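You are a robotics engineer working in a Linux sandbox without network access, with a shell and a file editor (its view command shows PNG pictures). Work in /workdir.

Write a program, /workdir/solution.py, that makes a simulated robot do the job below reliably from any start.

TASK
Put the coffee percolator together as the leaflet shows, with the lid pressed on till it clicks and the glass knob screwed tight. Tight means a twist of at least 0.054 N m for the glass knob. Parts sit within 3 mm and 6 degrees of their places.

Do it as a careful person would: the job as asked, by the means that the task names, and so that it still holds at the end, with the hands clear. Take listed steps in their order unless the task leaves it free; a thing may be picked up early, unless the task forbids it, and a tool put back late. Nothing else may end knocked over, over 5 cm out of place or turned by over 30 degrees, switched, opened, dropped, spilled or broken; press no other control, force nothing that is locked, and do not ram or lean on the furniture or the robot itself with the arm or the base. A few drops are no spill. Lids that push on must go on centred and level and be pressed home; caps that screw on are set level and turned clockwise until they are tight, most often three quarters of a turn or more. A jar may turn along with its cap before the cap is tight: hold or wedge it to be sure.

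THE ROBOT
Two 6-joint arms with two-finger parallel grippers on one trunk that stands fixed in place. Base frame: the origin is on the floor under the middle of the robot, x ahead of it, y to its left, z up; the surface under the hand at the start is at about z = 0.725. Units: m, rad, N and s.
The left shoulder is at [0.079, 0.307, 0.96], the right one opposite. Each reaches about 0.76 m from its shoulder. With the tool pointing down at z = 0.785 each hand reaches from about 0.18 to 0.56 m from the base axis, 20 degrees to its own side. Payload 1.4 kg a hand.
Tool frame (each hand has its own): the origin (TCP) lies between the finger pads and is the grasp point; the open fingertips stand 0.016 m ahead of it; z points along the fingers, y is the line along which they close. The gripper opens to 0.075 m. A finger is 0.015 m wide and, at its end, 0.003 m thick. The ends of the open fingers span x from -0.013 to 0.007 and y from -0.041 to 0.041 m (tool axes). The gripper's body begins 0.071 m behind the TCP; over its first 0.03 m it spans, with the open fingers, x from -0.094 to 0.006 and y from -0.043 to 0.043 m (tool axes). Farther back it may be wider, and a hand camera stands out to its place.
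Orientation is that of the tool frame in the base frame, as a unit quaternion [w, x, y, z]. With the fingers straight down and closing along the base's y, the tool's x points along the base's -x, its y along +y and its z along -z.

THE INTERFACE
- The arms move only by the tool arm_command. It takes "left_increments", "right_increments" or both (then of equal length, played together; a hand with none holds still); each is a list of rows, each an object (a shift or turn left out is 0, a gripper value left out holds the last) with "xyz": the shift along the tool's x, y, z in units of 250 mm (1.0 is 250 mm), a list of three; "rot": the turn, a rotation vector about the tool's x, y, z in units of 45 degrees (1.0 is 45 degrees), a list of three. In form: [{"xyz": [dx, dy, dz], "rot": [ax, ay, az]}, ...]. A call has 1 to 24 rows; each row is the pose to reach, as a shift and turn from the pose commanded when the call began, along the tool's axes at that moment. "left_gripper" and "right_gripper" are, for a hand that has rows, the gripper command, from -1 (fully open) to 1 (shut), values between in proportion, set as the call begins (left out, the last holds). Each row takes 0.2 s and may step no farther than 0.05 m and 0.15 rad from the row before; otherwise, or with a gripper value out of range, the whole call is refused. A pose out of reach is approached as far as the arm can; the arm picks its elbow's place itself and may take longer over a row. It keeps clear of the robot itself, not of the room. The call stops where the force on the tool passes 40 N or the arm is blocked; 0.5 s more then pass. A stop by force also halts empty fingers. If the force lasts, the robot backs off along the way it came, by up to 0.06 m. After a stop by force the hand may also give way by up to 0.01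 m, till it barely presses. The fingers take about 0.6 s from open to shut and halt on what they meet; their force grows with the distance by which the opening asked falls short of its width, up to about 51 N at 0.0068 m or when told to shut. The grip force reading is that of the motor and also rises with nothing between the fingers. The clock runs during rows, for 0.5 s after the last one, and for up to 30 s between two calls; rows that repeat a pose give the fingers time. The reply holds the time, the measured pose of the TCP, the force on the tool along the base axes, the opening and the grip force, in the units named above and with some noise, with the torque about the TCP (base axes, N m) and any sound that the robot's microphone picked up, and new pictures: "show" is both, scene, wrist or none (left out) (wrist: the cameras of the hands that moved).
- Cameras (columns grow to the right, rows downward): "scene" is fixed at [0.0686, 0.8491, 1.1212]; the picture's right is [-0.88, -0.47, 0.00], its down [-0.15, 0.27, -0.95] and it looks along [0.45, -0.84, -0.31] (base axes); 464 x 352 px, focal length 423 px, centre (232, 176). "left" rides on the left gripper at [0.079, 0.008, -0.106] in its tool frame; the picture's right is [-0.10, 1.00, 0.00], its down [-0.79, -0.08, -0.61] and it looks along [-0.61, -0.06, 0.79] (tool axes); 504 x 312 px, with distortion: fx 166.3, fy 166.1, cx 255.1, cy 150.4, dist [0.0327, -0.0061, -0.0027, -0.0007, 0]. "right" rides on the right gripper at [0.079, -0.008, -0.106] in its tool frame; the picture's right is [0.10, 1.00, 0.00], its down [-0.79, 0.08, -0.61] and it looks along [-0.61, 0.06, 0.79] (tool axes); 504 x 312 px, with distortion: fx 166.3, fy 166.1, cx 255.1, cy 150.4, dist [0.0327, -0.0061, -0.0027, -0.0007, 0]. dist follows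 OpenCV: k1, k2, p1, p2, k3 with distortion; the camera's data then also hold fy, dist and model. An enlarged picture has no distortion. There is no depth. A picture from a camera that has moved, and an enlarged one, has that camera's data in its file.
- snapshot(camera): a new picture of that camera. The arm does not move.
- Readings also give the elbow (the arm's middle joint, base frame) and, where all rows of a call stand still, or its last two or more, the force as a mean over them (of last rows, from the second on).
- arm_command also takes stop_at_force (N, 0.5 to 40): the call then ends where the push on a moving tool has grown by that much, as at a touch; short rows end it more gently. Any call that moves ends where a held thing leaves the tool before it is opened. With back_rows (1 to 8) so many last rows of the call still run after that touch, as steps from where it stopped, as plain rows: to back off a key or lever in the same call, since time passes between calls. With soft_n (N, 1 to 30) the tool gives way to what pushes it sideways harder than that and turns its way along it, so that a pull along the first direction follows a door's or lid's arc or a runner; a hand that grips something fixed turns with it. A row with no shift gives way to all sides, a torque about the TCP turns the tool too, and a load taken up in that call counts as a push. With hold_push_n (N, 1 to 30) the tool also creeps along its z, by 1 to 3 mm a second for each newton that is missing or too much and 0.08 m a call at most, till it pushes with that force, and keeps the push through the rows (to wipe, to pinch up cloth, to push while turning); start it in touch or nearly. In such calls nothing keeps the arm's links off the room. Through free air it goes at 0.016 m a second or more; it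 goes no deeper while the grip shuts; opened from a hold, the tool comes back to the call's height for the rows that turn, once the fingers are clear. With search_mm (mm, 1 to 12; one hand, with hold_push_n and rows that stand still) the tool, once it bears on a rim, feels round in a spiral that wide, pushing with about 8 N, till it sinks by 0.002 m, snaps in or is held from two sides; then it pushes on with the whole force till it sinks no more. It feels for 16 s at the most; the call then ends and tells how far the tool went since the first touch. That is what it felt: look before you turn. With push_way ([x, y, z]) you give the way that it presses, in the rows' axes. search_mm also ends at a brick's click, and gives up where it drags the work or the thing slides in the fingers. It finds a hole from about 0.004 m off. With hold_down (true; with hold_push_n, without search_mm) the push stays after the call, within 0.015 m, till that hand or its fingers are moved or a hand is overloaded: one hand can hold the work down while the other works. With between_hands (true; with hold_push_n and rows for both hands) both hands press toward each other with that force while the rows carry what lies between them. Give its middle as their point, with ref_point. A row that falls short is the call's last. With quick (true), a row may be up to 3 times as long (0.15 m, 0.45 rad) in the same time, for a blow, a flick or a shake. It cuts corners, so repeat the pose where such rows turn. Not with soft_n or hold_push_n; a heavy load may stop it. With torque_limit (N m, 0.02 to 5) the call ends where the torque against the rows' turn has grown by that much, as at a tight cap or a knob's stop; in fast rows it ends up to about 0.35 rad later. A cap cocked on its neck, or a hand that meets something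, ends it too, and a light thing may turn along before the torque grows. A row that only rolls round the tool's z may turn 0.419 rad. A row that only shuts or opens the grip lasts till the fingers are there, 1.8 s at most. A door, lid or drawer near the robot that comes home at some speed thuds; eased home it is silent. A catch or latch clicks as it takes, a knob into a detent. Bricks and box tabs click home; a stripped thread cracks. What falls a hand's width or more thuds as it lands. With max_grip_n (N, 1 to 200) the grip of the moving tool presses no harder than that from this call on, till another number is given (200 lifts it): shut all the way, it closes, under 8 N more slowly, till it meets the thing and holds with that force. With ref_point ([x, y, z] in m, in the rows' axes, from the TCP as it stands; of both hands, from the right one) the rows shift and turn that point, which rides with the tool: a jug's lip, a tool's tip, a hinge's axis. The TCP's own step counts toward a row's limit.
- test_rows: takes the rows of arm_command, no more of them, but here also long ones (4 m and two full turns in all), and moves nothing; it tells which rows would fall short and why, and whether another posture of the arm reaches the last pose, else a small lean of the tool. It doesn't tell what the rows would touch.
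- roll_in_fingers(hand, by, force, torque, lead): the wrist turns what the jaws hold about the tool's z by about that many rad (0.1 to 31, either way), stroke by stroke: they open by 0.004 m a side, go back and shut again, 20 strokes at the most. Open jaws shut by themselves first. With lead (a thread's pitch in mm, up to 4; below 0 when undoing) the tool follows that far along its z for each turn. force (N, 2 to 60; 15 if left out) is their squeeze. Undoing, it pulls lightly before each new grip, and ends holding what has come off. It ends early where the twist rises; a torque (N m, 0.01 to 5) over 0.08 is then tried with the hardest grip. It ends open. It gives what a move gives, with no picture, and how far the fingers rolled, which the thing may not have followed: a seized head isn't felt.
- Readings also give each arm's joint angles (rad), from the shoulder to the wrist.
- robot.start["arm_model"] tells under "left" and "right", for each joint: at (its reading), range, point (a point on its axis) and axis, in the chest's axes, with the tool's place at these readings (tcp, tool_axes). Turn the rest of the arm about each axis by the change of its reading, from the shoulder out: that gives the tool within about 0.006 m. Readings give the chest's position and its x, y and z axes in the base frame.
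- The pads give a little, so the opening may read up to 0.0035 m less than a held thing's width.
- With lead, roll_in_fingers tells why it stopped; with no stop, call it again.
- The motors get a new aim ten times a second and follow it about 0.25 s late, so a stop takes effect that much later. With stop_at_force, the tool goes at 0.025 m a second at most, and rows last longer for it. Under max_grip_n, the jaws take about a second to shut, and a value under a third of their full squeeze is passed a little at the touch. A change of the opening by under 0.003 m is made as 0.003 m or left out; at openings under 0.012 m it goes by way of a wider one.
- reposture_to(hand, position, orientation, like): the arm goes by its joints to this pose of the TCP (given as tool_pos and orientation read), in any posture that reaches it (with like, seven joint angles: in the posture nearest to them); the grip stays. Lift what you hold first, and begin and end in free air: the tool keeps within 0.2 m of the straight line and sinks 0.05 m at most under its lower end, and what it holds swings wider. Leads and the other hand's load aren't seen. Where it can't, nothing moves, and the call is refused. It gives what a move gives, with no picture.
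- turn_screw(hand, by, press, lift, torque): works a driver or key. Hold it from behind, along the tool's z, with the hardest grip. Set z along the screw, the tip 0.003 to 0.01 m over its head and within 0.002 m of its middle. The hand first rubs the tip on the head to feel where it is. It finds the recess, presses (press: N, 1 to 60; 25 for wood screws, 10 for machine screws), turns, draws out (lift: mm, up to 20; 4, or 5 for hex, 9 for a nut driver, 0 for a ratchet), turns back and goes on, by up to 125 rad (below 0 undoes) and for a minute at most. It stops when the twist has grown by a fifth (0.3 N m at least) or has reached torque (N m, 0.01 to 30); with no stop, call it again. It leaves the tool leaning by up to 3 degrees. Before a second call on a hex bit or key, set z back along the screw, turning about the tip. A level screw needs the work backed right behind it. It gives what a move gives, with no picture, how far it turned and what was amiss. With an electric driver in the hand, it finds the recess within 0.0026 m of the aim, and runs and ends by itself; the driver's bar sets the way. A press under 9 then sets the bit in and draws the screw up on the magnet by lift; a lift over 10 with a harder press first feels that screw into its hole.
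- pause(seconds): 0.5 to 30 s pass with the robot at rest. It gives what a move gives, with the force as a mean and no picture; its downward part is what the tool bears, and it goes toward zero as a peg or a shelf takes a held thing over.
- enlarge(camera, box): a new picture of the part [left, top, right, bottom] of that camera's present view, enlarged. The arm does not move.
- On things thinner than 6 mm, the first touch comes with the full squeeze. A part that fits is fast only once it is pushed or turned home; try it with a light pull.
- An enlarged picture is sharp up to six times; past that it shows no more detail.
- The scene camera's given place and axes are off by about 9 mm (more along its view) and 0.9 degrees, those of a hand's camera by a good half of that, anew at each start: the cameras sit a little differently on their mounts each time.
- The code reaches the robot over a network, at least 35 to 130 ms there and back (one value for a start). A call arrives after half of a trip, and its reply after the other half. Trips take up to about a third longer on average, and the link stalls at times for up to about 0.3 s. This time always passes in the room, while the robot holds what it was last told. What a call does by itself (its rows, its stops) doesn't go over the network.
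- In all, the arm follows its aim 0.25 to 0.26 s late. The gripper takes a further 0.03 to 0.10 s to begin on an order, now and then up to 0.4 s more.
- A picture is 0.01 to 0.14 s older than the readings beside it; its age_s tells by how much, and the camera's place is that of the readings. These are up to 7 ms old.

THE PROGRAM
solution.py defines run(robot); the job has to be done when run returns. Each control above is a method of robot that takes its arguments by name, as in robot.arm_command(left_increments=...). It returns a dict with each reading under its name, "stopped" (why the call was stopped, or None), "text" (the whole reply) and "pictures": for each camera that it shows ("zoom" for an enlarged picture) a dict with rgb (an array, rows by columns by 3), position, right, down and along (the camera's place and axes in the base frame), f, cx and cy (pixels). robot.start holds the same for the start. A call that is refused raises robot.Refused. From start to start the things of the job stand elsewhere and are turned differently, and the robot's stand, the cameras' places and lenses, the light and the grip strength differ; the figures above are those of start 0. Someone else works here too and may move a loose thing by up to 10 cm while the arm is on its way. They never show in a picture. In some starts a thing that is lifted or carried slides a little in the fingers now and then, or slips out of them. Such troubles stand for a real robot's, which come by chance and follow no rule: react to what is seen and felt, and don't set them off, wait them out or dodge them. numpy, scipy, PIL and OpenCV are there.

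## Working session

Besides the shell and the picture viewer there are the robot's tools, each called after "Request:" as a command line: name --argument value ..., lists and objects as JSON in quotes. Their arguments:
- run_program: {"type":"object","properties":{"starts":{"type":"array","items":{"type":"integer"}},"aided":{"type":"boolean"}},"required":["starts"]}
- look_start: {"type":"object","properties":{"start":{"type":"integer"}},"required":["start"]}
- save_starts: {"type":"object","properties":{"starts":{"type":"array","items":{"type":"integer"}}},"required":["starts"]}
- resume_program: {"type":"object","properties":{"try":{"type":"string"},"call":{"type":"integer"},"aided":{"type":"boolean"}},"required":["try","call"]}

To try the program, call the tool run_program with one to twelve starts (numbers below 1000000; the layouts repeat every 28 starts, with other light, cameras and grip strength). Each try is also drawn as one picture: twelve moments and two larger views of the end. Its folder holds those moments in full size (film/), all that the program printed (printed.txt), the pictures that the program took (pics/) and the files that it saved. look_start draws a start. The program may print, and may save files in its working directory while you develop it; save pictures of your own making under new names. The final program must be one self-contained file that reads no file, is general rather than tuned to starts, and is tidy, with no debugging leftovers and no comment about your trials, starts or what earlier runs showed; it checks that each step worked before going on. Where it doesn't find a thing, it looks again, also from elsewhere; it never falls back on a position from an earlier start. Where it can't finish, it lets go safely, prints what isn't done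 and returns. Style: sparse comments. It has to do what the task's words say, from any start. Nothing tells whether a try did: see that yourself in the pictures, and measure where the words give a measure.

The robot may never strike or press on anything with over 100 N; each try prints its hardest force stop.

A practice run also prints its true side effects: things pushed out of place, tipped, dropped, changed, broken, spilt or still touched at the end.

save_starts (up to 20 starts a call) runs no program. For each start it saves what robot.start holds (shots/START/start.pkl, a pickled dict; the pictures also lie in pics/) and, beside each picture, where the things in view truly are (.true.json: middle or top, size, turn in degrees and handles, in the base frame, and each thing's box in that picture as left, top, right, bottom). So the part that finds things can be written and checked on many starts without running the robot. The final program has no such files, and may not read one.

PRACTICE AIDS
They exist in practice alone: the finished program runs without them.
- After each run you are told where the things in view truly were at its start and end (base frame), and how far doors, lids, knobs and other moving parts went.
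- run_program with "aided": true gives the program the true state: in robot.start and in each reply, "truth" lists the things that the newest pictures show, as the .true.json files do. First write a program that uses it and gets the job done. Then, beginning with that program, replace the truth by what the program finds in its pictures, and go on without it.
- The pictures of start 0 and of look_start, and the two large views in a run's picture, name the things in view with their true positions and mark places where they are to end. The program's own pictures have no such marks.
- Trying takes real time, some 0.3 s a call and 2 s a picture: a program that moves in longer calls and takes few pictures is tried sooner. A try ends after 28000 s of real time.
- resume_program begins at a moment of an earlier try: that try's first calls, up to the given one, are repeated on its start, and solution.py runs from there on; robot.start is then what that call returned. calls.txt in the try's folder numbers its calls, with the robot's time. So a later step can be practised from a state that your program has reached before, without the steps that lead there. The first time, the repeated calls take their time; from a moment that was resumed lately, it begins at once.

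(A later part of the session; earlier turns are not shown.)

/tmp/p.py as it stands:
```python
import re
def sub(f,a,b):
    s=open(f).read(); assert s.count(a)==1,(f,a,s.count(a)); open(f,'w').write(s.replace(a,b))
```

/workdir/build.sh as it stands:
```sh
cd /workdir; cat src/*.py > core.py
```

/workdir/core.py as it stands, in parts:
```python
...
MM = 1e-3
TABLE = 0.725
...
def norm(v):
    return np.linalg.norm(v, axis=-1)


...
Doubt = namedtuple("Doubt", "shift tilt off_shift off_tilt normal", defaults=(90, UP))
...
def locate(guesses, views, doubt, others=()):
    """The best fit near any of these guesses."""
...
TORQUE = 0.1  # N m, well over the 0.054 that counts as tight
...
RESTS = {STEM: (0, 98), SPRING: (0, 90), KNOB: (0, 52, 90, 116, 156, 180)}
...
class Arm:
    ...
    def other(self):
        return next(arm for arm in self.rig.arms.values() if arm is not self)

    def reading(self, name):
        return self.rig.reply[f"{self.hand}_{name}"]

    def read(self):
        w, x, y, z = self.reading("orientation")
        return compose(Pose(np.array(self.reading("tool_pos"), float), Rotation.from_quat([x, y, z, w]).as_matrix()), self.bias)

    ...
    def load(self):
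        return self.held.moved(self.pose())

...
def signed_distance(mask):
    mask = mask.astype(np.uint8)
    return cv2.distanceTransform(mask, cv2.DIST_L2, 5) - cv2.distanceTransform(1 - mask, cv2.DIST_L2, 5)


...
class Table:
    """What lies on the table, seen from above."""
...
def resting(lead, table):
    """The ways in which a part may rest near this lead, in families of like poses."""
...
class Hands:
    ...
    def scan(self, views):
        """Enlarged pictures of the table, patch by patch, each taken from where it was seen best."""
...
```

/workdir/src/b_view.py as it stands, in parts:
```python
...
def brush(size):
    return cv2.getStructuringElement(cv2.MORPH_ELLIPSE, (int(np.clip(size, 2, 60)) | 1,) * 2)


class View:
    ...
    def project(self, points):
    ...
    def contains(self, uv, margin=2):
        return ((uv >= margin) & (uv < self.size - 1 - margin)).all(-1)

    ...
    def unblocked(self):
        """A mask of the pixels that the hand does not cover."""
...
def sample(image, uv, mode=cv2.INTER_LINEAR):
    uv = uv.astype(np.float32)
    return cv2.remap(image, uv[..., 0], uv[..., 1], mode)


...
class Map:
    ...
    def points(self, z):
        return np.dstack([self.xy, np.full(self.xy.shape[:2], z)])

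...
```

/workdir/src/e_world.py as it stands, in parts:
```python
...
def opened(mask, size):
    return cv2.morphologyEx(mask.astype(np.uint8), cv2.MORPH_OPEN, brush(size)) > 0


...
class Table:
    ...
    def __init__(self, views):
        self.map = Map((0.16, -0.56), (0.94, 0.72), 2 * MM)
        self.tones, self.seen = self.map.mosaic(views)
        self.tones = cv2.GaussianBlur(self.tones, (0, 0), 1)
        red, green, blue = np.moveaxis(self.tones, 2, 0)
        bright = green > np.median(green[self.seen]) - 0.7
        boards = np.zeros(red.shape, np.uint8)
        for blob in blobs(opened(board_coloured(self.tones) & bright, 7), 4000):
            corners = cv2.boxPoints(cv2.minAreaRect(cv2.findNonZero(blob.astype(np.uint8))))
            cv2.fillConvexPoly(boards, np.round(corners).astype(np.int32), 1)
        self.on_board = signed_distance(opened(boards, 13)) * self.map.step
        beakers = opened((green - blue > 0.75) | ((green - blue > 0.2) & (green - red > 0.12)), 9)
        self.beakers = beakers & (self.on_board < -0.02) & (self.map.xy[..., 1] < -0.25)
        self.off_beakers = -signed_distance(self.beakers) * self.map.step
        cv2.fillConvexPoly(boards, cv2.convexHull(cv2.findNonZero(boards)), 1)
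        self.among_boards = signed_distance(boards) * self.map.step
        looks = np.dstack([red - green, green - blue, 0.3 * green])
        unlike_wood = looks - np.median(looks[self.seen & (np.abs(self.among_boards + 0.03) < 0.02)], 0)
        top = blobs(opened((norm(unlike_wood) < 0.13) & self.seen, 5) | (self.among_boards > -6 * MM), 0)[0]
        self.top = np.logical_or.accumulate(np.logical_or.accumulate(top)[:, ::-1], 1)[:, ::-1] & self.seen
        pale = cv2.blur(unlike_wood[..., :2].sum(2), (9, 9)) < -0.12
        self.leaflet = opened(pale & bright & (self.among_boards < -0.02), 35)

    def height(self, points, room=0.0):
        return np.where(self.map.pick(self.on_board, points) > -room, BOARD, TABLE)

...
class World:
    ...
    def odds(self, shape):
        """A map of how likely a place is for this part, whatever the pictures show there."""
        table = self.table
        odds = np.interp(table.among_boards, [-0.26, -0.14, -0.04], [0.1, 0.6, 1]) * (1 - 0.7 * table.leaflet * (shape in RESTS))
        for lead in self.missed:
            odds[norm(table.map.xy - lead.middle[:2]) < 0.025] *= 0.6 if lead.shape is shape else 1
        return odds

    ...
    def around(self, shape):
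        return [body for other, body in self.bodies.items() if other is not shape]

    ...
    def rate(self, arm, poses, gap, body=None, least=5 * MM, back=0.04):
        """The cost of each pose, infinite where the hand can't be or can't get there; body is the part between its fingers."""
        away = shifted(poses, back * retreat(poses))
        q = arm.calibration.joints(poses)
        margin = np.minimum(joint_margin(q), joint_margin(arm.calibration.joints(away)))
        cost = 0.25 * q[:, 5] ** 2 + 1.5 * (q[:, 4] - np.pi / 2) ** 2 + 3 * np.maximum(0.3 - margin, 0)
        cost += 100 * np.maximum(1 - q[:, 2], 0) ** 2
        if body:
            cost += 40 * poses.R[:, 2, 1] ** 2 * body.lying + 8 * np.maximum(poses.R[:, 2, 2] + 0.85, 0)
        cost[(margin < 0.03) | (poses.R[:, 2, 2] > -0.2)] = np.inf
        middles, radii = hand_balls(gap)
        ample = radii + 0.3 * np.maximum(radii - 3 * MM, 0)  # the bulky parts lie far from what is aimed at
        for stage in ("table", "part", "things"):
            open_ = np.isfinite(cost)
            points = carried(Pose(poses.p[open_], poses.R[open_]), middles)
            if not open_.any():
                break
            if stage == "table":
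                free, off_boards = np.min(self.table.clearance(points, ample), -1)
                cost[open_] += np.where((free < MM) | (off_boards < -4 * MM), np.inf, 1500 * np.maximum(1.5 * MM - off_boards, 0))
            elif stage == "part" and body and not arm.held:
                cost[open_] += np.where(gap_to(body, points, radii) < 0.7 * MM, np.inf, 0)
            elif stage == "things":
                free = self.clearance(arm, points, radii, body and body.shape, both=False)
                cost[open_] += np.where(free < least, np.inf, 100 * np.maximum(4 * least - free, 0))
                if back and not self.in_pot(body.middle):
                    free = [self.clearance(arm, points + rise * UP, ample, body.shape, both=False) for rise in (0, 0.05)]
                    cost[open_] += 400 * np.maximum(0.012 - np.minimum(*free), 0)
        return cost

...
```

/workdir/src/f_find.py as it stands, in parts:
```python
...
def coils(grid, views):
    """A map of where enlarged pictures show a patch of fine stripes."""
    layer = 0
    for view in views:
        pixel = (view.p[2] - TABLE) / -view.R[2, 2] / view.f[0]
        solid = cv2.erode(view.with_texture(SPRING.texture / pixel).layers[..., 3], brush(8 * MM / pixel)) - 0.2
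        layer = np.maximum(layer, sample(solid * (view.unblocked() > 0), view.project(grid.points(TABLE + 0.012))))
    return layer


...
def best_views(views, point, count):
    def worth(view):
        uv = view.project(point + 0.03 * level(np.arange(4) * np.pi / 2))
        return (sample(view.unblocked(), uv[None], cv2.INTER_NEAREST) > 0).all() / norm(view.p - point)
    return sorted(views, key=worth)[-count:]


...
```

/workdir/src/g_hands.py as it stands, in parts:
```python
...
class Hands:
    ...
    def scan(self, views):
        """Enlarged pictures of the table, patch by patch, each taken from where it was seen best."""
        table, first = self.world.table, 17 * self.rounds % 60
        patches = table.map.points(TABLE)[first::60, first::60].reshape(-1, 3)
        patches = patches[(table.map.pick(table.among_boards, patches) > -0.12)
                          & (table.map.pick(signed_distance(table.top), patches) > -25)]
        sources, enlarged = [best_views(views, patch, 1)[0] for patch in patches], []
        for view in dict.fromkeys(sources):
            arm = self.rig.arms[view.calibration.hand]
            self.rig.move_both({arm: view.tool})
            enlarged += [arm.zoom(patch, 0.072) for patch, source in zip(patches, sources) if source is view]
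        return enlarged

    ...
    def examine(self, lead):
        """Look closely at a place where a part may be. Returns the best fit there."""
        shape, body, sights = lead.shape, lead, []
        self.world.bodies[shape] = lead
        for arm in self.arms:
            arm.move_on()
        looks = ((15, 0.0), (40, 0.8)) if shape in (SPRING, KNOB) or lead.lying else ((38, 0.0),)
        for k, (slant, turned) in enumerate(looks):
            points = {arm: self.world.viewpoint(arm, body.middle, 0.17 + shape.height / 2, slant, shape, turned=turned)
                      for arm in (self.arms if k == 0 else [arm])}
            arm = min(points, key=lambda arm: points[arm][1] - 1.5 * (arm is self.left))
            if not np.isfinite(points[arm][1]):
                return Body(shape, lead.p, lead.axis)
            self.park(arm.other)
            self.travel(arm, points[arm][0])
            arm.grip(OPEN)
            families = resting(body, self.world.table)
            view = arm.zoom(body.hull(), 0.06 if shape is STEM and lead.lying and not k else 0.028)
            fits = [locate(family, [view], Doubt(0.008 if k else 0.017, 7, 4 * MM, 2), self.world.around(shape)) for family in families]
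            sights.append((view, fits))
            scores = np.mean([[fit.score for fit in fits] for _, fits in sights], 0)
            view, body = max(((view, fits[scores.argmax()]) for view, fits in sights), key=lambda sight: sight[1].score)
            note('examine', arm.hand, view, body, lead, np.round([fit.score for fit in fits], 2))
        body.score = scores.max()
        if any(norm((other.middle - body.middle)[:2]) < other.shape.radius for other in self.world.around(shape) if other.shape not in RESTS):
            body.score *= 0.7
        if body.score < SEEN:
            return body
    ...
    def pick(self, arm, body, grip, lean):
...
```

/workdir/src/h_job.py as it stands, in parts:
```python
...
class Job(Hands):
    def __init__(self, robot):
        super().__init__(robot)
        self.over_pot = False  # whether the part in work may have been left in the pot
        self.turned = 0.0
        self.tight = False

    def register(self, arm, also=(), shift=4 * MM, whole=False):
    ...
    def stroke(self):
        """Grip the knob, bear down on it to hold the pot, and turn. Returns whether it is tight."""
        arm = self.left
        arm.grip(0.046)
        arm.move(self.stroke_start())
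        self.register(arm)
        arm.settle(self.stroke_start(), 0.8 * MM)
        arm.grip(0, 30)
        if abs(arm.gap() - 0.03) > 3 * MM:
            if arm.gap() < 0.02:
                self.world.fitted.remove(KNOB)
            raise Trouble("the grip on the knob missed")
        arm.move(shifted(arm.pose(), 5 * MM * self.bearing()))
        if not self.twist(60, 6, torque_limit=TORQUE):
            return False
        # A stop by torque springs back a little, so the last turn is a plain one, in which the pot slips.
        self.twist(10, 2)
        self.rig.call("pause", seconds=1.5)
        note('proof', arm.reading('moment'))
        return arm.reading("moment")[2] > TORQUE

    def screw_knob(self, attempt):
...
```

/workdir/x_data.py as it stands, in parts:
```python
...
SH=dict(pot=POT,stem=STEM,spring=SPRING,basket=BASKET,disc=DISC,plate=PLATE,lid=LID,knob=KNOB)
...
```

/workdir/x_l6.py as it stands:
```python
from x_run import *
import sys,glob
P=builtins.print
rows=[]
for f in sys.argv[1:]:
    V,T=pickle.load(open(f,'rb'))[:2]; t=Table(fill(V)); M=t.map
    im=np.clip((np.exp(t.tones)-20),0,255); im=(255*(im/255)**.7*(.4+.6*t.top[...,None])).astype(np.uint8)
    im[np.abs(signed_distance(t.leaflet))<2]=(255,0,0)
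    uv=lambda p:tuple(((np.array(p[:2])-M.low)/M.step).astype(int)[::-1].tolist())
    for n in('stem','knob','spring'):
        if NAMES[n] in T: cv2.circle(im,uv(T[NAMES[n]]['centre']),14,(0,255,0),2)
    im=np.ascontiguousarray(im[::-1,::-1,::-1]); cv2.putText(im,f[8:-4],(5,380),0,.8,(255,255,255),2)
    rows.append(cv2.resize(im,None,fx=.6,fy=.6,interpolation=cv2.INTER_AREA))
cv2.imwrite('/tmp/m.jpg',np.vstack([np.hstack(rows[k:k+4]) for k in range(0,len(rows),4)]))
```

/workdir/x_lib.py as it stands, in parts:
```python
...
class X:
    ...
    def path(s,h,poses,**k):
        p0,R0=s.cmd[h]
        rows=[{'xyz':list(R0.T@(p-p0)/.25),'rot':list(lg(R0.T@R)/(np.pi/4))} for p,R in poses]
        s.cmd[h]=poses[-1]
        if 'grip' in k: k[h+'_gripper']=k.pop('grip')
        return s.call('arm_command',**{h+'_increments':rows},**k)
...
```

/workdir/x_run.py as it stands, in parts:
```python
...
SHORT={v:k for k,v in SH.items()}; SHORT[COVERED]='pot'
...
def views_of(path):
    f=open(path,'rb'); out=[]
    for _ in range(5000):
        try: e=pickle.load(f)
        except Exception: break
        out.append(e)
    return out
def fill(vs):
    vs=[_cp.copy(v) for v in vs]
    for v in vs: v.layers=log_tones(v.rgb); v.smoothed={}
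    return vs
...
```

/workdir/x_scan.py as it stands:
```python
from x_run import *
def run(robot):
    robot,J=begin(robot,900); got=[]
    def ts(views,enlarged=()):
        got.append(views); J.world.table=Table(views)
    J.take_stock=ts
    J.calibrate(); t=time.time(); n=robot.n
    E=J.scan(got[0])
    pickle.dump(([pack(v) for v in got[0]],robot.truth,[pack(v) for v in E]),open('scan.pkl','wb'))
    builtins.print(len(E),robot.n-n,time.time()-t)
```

View /tmp/m.jpg

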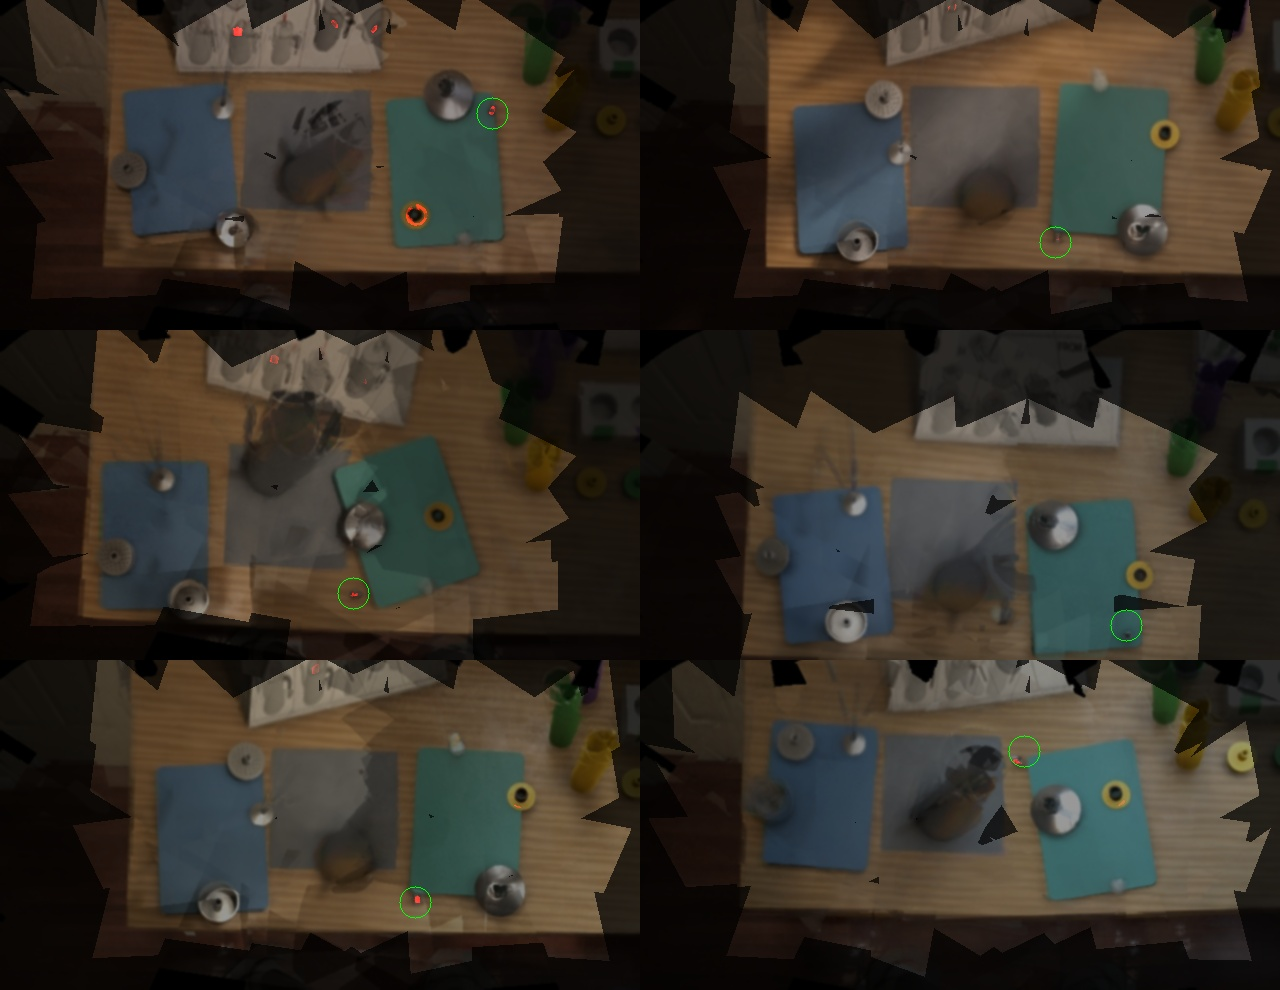

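```bash
cd /workdir; export OMP_NUM_THREADS=1; cat > x_l9.py <<'E'
from x_run import *
import sys,glob
P=builtins.print
rows=[]; R={}
for f in sorted(glob.glob('runs/031*/scan.pkl')):
    V,T,E=pickle.load(open(f,'rb')); t=Table(fill(V)); M=t.map; E=fill(E)
    pts=M.points(TABLE); c=np.array(T[NAMES['spring']]['centre'])
    free=t.top&(t.off_beakers>.02)&(t.among_boards>-.14)&(signed_distance(t.leaflet)<-8)
    for n in NAMES:
        if NAMES[n] in T: free&=norm((pts-T[NAMES[n]]['centre'])[...,:2])>SH[n].radius+.025
    cr=[]
    for v in E:
        uv=v.project(c)
        if v.contains(uv,15) and len(cr)<2: cr.append(cv2.resize(cv2.getRectSubPix(v.rgb,(100,100),tuple(map(float,uv))),None,fx=2,fy=2))
    rows.append(np.vstack((cr*2)[:2])[...,::-1])
    U=[(v.project(M.points(TABLE+.012)),v.unblocked()>0,v.layers.mean(2),(v.p[2]-TABLE)/-v.R[2,2]/v.f[0]) for v in E]
    for tex,er,mode in ((4,8,0),(4,6,0),(5,7,0),(4,5,0),(3,5,0),(6,8,0),(4,7,1),(4,9,1),(3,9,1)):
        S=0
        for uv,m,g,px in U:
            b=brush(tex*MM/px); con=cv2.morphologyEx(g,cv2.MORPH_CLOSE,b)-cv2.morphologyEx(g,cv2.MORPH_OPEN,b)
            if mode: s=cv2.medianBlur((np.clip(con,0,1)*255).astype(np.uint8),int(er*1.5*MM/px)|1)/np.float32(255)
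            else: s=cv2.erode(con,brush(er*MM/px))
            S=np.maximum(S,sample(s*m,uv))
        R.setdefault((tex,er,mode),[]).append('%.2f/%.2f'%(S[norm((pts-c)[...,:2])<.035].max(),S[free].max()))
for k in R: P(k,*R[k])
cv2.imwrite('/tmp/m.jpg',np.hstack(rows))
E
timeout 500 python3 x_l9.py
```

```text
(4, 8, 0) 0.63/0.17 0.30/0.09 0.44/0.09 0.04/0.05 0.92/0.11 0.57/0.12
(4, 6, 0) 0.76/0.19 0.47/0.19 0.54/0.10 0.07/0.08 1.10/0.13 0.66/0.17
(5, 7, 0) 0.85/0.25 0.49/0.28 0.46/0.13 0.07/0.14 1.09/0.11 0.86/0.30
(4, 5, 0) 0.76/0.26 0.50/0.20 0.62/0.11 0.16/0.09 1.23/0.39 0.74/0.19
(3, 5, 0) 0.48/0.16 0.33/0.07 0.45/0.11 0.06/0.05 0.93/0.10 0.58/0.17
(6, 8, 0) 0.85/0.49 0.55/0.36 0.64/0.15 0.12/0.15 1.27/0.14 0.94/0.22
(4, 7, 1) 0.83/0.38 0.61/0.44 0.66/0.15 0.15/0.14 1.00/0.24 0.87/0.41
(4, 9, 1) 0.81/0.27 0.54/0.38 0.61/0.12 0.12/0.09 1.00/0.14 0.71/0.39
(3, 9, 1) 0.62/0.19 0.49/0.19 0.49/0.11 0.08/0.05 0.93/0.12 0.57/0.30
```

View /tmp/m.jpg

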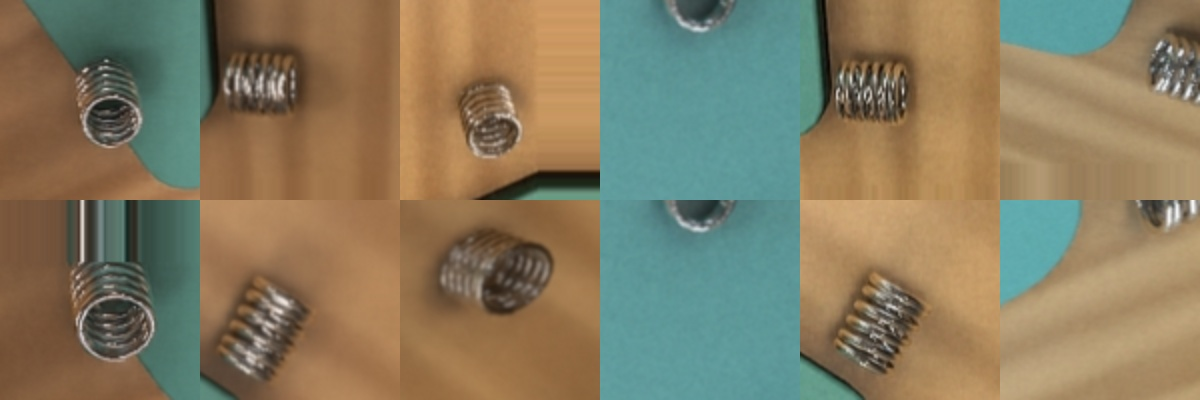

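```bash
cd /workdir; export OMP_NUM_THREADS=1; python3 - <<'E'
import sys; sys.path.insert(0,'/tmp')
from p import sub
sub('src/f_find.py',"brush(8 * MM / pixel)","brush(6 * MM / pixel)")
sub('src/g_hands.py',"[best_views(views, patch, 1)[0] for","[best_views(views, patch, 1 + self.rounds % 2)[0] for")
sub('src/e_world.py',"""        self.leaflet = opened(pale & bright & (self.among_boards < -0.02), 35)
""","""        drawn = cv2.blur(np.abs(green - cv2.medianBlur(cv2.blur(green, (15, 15)), 3)) * pale * bright, (41, 41)) > 0.02
        self.leaflet = np.logical_or.accumulate(opened(pale & bright & drawn & (self.among_boards < -0.02), 29) & self.top)
        self.leaflet_top = self.leaflet * (TABLE + 1.4 * self.map.step * np.cumsum(self.leaflet, 0))  # it leans back
""")
E
sed -i 's/cv2.medianBlur(cv2.blur(green, (15, 15)), 3)/cv2.blur(green, (15, 15))/' src/e_world.py; ./build.sh; timeout 500 python3 x_l6.py /tmp/sv_027_start{28,29,32,34,35,38,39,40}.pkl /tmp/sv_029_start{30,31,33,36,37,41,57}.pkl /tmp/sv_030_start62.pkl
```

```text
(no output)
```

View /tmp/m.jpg

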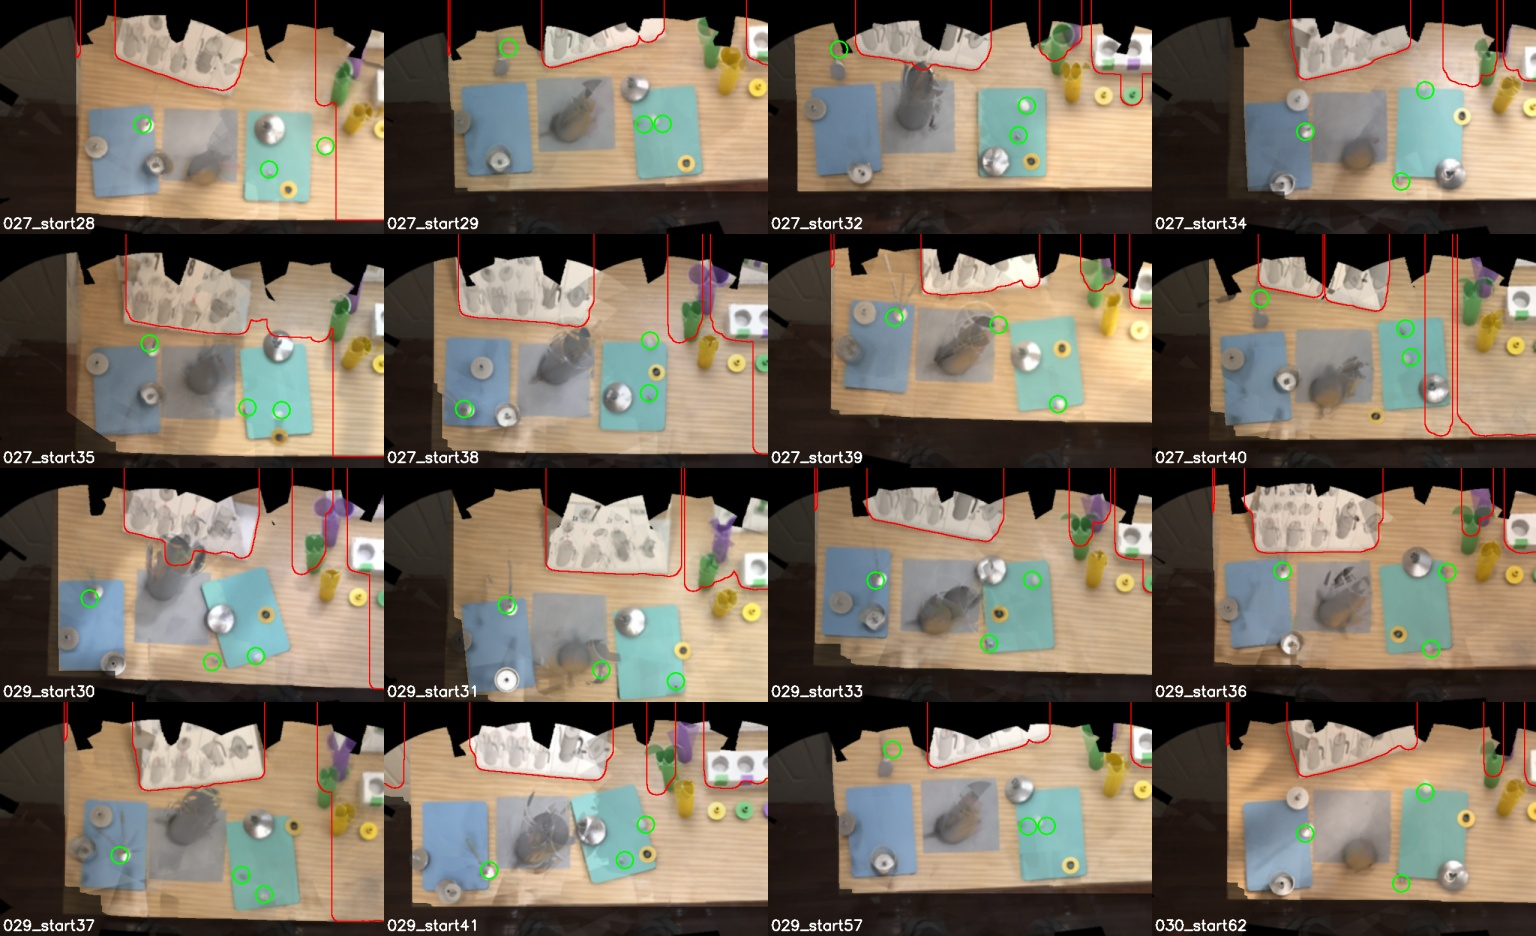

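```bash
cd /workdir; export OMP_NUM_THREADS=1; python3 - <<'E'
import sys; sys.path.insert(0,'/tmp')
from p import sub
s=open('src/e_world.py').read()
a=s.index("        pale = cv2.blur"); b=s.index("    def height(self, points")
s=s[:a]+'''        pale = (cv2.blur(unlike_wood[..., :2].sum(2), (9, 9)) < -0.12) & bright & self.top
        drawn = cv2.blur(np.abs(cv2.blur(green, (3, 3)) - cv2.blur(green, (13, 13))) * opened(pale, 15), (41, 41)) > 0.015
        behind = (self.map.xy > [0.56, -0.26]).all(2) & (self.among_boards < -0.02)
        self.leaflet = np.logical_or.accumulate(opened(pale & drawn & behind, 25))
        self.leaflet_top = self.leaflet * (TABLE + 1.4 * self.map.step * np.cumsum(self.leaflet, 0))  # it leans back

'''+s[b:]
open('src/e_world.py','w').write(s)
E
./build.sh; timeout 500 python3 x_l6.py /tmp/sv_027_start{28,29,32,34,35,38,39,40}.pkl /tmp/sv_029_start{30,31,33,36,37,41,57}.pkl /tmp/sv_030_start62.pkl; python3 -c "
import cv2; im=cv2.imread('/tmp/m.jpg'); import numpy as np
cv2.imwrite('/tmp/m.jpg',np.vstack([im[k*234:k*234+140] for k in range(4)]))"
```

```text
(no output)
```

View /tmp/m.jpg

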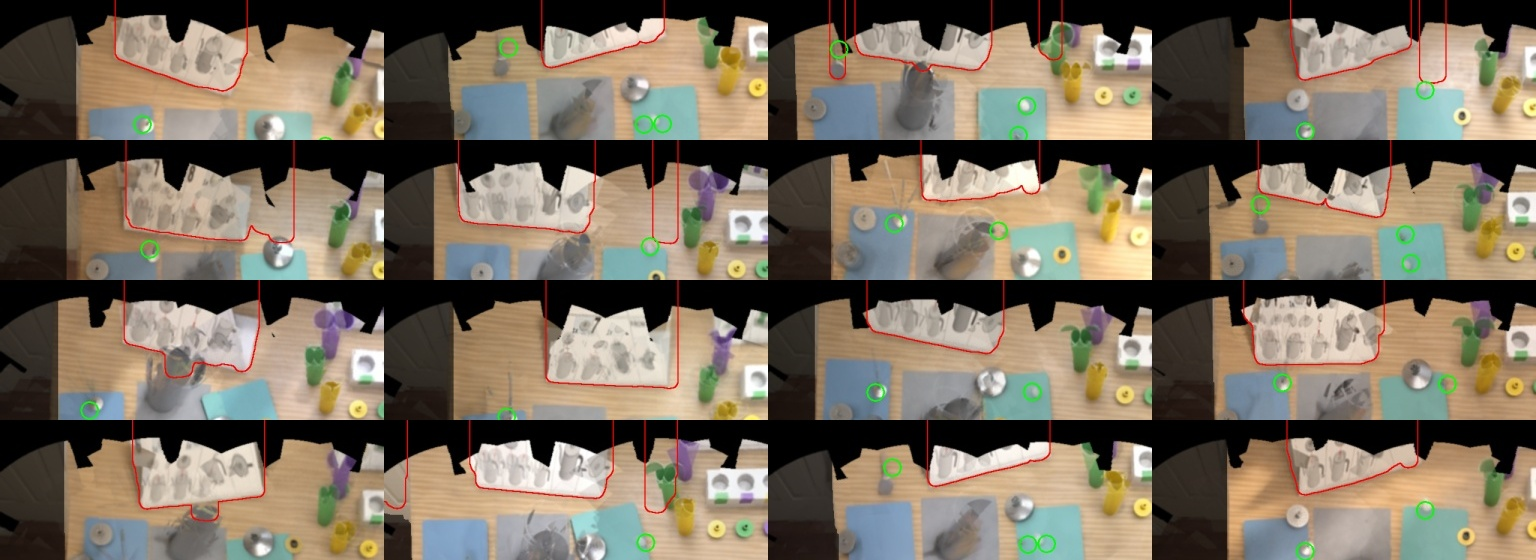

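```bash
cd /workdir; export OMP_NUM_THREADS=1; python3 - <<'E'
import sys; sys.path.insert(0,'/tmp')
from p import sub
sub('src/e_world.py',"np.logical_or.accumulate(opened(pale & drawn & behind, 25))","opened(np.logical_or.accumulate(opened(pale & drawn & behind, 25)), 59)")
sub('src/e_world.py',"""1500 * np.maximum(1.5 * MM - off_boards, 0))
""","""1500 * np.maximum(1.5 * MM - off_boards, 0))
                cost[open_] += 100 * np.maximum(self.table.map.pick(self.table.leaflet_top, points) + radii - points[..., 2], 0).max(-1)
""")
sub('src/e_world.py',"(1 - 0.7 * table.leaflet * (shape in RESTS))","(1 - 0.9 * table.leaflet)")
sub('src/g_hands.py',"""            fits = [locate(family, [view], Doubt(0.008 if k else 0.017, 7, 4 * MM, 2), self.world.around(shape)) for family in families]
""","""            doubt = Doubt(0.008 if k else 0.017, 7, max(4 * MM, shape.radius / 4), 2)
            fits = [locate(family, [view], doubt, self.world.around(shape)) for family in families]
""")
sub('src/g_hands.py',"""        for k, (slant, turned) in enumerate(looks):
""","""        misses = sum(other.shape is shape and norm(other.middle - lead.middle) < 0.03 for other in self.world.missed)
        for k, (slant, turned) in enumerate(looks):
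""")
sub('src/g_hands.py',"1.5 * (arm is self.left))","(1.5 + misses) * (arm is self.arms[misses % 2]))")
sub('src/h_job.py',"""        return arm.reading("moment")[2] > TORQUE
""","""        self.stops += 1
        return arm.reading("moment")[2] > 0.8 * TORQUE or self.stops > 1
""")
sub('src/h_job.py',"""torque_limit=TORQUE):
            return False
""","""torque_limit=TORQUE):
            self.stops = 0
            return False
""")
sub('src/h_job.py',"""        self.tight = False
""","""        self.stops = 0  # strokes in a row that the torque has ended
        self.tight = False
""")
E
./build.sh; cat > x_e9.py <<'E'
from x_run import *
P=builtins.print
class Tb:
    def __init__(s,h): s.h=h
    def height(s,p): return s.h
import glob
for run in sorted(glob.glob('runs/030*')):
  s=run[-2:]
  for N,call,tag,hand,vs,b,g,others,T,h in views_of(run+'/views.pkl'):
    if tag=='examine' and b.shape.radius>.025:
        vs=fill(vs); r=locate(resting(g,Tb(g.lowest))[0],vs,Doubt(.017,7,b.shape.radius/4,2),others)
        if min(b.score,r.score)<.7 or norm(r.middle-b.middle)>.004: s+=' | %d %s %.2f>%.2f dz%.0f'%(N,SHORT[b.shape],b.score,r.score,(r.middle-b.middle)[2]*1e3)
  P(s,flush=True)
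E
timeout 570 python3 x_e9.py
```

```text
34 | 152 lid 0.39>0.74 dz-8 | 154 lid 0.40>0.73 dz-7 | 155 lid 0.12>0.10 dz14 | 162 lid 0.10>0.10 dz16 | 163 lid 0.17>0.17 dz2 | 164 lid 0.13>0.16 dz0 | 166 lid 0.10>0.15 dz20 | 167 lid 0.18>0.20 dz7 | 168 lid 0.45>0.75 dz-6 | 169 lid 0.16>0.16 dz-12
56
59
60
62
63
64
66
68
69
```

```bash
cd /workdir && ls && cat use.sh build.sh && cat solution.py | head -20 && wc -l src/*.py && cat final.py
```

```text
__pycache__
build.sh
core.py
det.pkl
fin.pkl
final.py
mont.py
nt.sh
parts.pkl
pics
runs
shots
solution.py
src
start0
tr.py
use.sh
v
x_ba.py
x_ba2.py
x_ba3.py
x_cam.py
x_cam2.py
x_collect.py
x_d1.py
x_d2.py
x_d3.py
x_d4.py
x_d5.py
x_data.py
x_dev.py
x_dim.py
x_e1.py
x_e2.py
x_e3.py
x_e9.py
x_fe.py
x_fin.py
x_full.py
x_g1.py
x_g2.py
x_g3.py
x_g4.py
x_g5.py
x_g6.py
x_g7.py
x_g8.py
x_hys.py
x_k1.py
x_k2.py
x_k3.py
x_knob.py
x_l1.py
x_l2.py
x_l3.py
x_l4.py
x_l5.py
x_l6.py
x_l7.py
x_l8.py
x_l9.py
x_lib.py
x_m1.py
x_n1.py
x_n2.py
x_n3.py
x_n4.py
x_n5.py
x_p1.py
x_p2.py
x_part.py
x_r1.py
x_r2.py
x_r3.py
x_r4.py
x_r5.py
x_r6.py
x_r7.py
x_r8.py
x_r9.py
x_run.py
x_s1.py
x_scan.py
x_show.py
x_side.py
x_t1.py
x_t10.py
x_t11.py
x_t12.py
x_t13.py
x_t14.py
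x_t2.py
x_t3.py
x_t4.py
x_t5.py
x_t6.py
x_t7.py
x_t8.py
x_t9.py
cd /workdir; ./build.sh; printf "import sys; sys.path.insert(0,'/workdir')\nfrom $1 import run\n" > solution.py
cd /workdir; cat src/*.py > core.py
import sys; sys.path.insert(0,'/workdir')
from x_scan import run
   165 src/a_base.py
   192 src/b_view.py
   265 src/c1_fit.py
    43 src/c1b_mount.py
    48 src/c2_parts.py
   168 src/d_arm.py
   404 src/e_world.py
   135 src/f_find.py
   292 src/g_hands.py
   280 src/h_job.py
    50 src/i_run.py
  2042 total
import re,glob
s=''.join(open(f).read() for f in sorted(glob.glob('/workdir/src/*.py')))
s=s.replace('def note(*words):\n    pass\n\n\n','')
s=''.join(l for l in s.splitlines(True) if not re.match(r'\s*note\(',l))
assert 'note(' not in s
open('/workdir/solution.py','w').write(s); compile(s,'s','exec'); print(len(s.splitlines()),'lines')
```

```bash
cd /workdir; cat x_full.py; cat x_run.py; cat x_dev.py; cat nt.sh
```

```text
from x_run import *
def run(robot):
    robot,J=begin(robot,3000)
    try: J.assemble(); builtins.print('done')
    except BaseException as e:
        print(traceback.format_exc()); builtins.print('FAILED',repr(e)[:150])
        if not isinstance(e,Exception): return
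    J.stand_back()
    builtins.print('calls',robot.n,'troubles',open('notes.txt').read().count('TROUBLE'))
from x_data import *
import core,os,traceback
import builtins
def print(*a,**k):
    with open('notes.txt','a') as f: builtins.print(*a,file=f)
core.print=print
N=[0]; T0=time.time(); ROBOT=[None]; JOB=[None]
SHORT={v:k for k,v in SH.items()}; SHORT[COVERED]='pot'
import copy as _cp
def pack(v):
    v=_cp.copy(v); v.smoothed={}; v.layers=None; v.calibration=None; return v
def views_of(path):
    f=open(path,'rb'); out=[]
    for _ in range(5000):
        try: e=pickle.load(f)
        except Exception: break
        out.append(e)
    return out
def fill(vs):
    vs=[_cp.copy(v) for v in vs]
    for v in vs: v.layers=log_tones(v.rgb); v.smoothed={}
    return vs
def note(*w):
    r=ROBOT[0]; head=f'[{r.n} {time.time()-T0:.0f}s]'; J=JOB[0]; os.makedirs('ov',exist_ok=True)
    if len(w)>=5 and isinstance(w[3],Body):
        tag,hand,vs,b,g=w[:5]; vs=vs if isinstance(vs,list) else [vs]; N[0]+=1
        way=turn(UP*heading('left',b.p))
        if tag!='pot' or N[0]%4==0:
            with open('views.pkl','ab') as f: pickle.dump((N[0],r.n,tag,hand,[pack(v) for v in vs],b,g,J.world.around(b.shape),r.truth.get(NAMES[SHORT[b.shape]]),J.world.table.height(b.middle)),f)
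        print(head,f'#{N[0]}',tag,hand,SHORT[b.shape],'sc %.2f'%b.score,'d',((b.middle-g.middle)@way*1000).round(1),'da %.1f'%angle(b.axis,g.axis),'tilt %.1f'%b.tilt,*w[5:])
        for k,v in enumerate(vs): cv2.imwrite(f'ov/{N[0]:03d}{"ab"[k]}_{tag}.jpg',draw(v,[b]))
    elif w[0]=='stock':
        T=J.world.table; im=np.clip((np.exp(T.tones)-20),0,255); im=(255*(im/255)**.7*(.4+.6*T.top[...,None])).astype(np.uint8)
        uv=lambda p:tuple(((p[:2]-T.map.low)/T.map.step).astype(int)[::-1].tolist())
        for s,b in J.world.bodies.items():
            cv2.circle(im,uv(b.p),int(s.radius/.002)+2,(255,0,0),1); cv2.line(im,uv(b.p),uv(b.top),(255,0,0))
        for f in J.world.fittings[:6]: cv2.circle(im,uv(J.world.pot.p+f[:3]),3,(0,0,255),1)
        N[0]+=1; cv2.imwrite(f'ov/{N[0]:03d}_stock.jpg',im[::-1,::-1,::-1])
        print(head,f'#{N[0]} stock',*[f'{SHORT[s]} {b.middle[:2].round(3)}'+(' t%.0f'%b.tilt if b.tilt>20 else '') for s,b in J.world.bodies.items()])
    elif w[0]=='fitted':
        if r.truth: tell(SHORT[w[1]])
    elif w[0]=='TROUBLE':
        checkpoint(J,f'T{r.n}'); print(head,*w); (not isinstance(w[1],Trouble)) and print(traceback.format_exc())
    elif w[0]=='=====':
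        print(head,*w); checkpoint(J,w[1].split()[-1])
    else: print(head,*[np.round(x,4) if isinstance(x,(float,np.ndarray)) else x for x in w])
core.note=note
def tell(n):
    r=ROBOT[0]; T=r.truth
    if NAMES[n] not in T: return
    a=T[NAMES[n]]; p=T[NAMES['pot']]
    print('   TRUTH',n,((np.array(a['centre'])-p['centre'])[:2]*1000-[3.6]*level(np.radians(p['yaw']))[:2]*-1).round(0),(np.array(a['foot_top_z'])-.725)*1000,'tilt',a['tilt'],'yaw',a['yaw'],'pot',p['centre'],p['yaw'],p['tilt'])
def begin(robot,limit=1500):
    ROBOT[0]=robot=Rec(robot,limit); JOB[0]=Job(robot); return robot,JOB[0]
import copyreg
def _shape(n): return getattr(core,n)
copyreg.pickle(Shape,lambda s:(_shape,(next(k for k,v in vars(core).items() if v is s),)))
def checkpoint(J,name,extra=None):
    r=J.rig.robot; J.rig.robot=None
    pickle.dump((J,extra),open(f'ck_{name}.pkl','wb')); J.rig.robot=r
def restore(robot,path,limit=1500):
    ROBOT[0]=robot=Rec(robot,limit); J,extra=pickle.load(open(path,'rb')); J.rig.robot=robot; JOB[0]=J; return robot,J,extra

class Replay:
    Refused=type('Refused',(Exception,),{})
    def __init__(s,run,n): s.L=load(run); s.n=n; s.truth={}; s.start=s.L[0][2]
    def __getattr__(s,name):
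        def f(**k):
            s.n+=1
            if s.n>=len(s.L) or s.L[s.n][0]!=name: raise KeyboardInterrupt((s.n,name))
            for t in s.L[s.n][2].get('truth') or []: s.truth[t['name']]=t
            return s.L[s.n][2]
        return f
def replay(run,ck,n,to='/tmp/rp'):
    run=os.path.abspath('/workdir/runs/'+run); os.makedirs(to,exist_ok=True); os.chdir(to); open('notes.txt','w')
    J,_=pickle.load(open(f'{run}/ck_{ck}.pkl','rb')); ROBOT[0]=J.rig.robot=Replay(run,n); JOB[0]=J; return J
import sys,pickle,time,signal; sys.path.insert(0,'/workdir')
import numpy as np
np.set_printoptions(precision=4,suppress=True,linewidth=200)
class Rec:
    """wraps the robot, logs all calls to log.pkl (appending)"""
    def __init__(s,robot,limit=900):
        def boom(*a): raise KeyboardInterrupt('WATCHDOG')
        signal.signal(signal.SIGALRM,boom); signal.setitimer(signal.ITIMER_REAL,limit,5)
        s.r=robot; s.start=robot.start; s.Refused=robot.Refused; s.f=open('log.pkl','wb'); s.n=0; s.truth={}; s.tag=''
        s.put('start',{},robot.start)
    def put(s,n,k,r):
        for t in r.get('truth') or []: s.truth[t['name']]=t
        pickle.dump((n,k,dict(r),s.tag),s.f); s.f.flush()
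    def __getattr__(s,n):
        def f(**k):
            r=getattr(s.r,n)(**k); s.n+=1; s.put(n,k,r); return r
        return f
def load(run):
    f=open(run+'/log.pkl','rb'); L=[]
    while True:
        try: L.append(pickle.load(f))
        except Exception: return L
NAMES={'pot':'percolator pot','stem':'pump stem','spring':'basket spring','basket':'grounds basket','disc':'filter disc','plate':'spreader plate','lid':'percolator lid','knob':'glass knob'}
# usage: nt.sh run from to   (compact notes between two patterns)
sed -n "/$2/,/$3/p" runs/$1/notes.txt | grep -v -E "#[0-9]+ pot .* sc 0.[6-9]" | sed -E 's/ +/ /g; s/\[ /[/g; s/ \]/]/g; s/([0-9]\.[0-9])[0-9]{3}/\1/g; s/^\[([0-9]+) [0-9]+s\]/\1/' | cut -c1-${W:-150}
```

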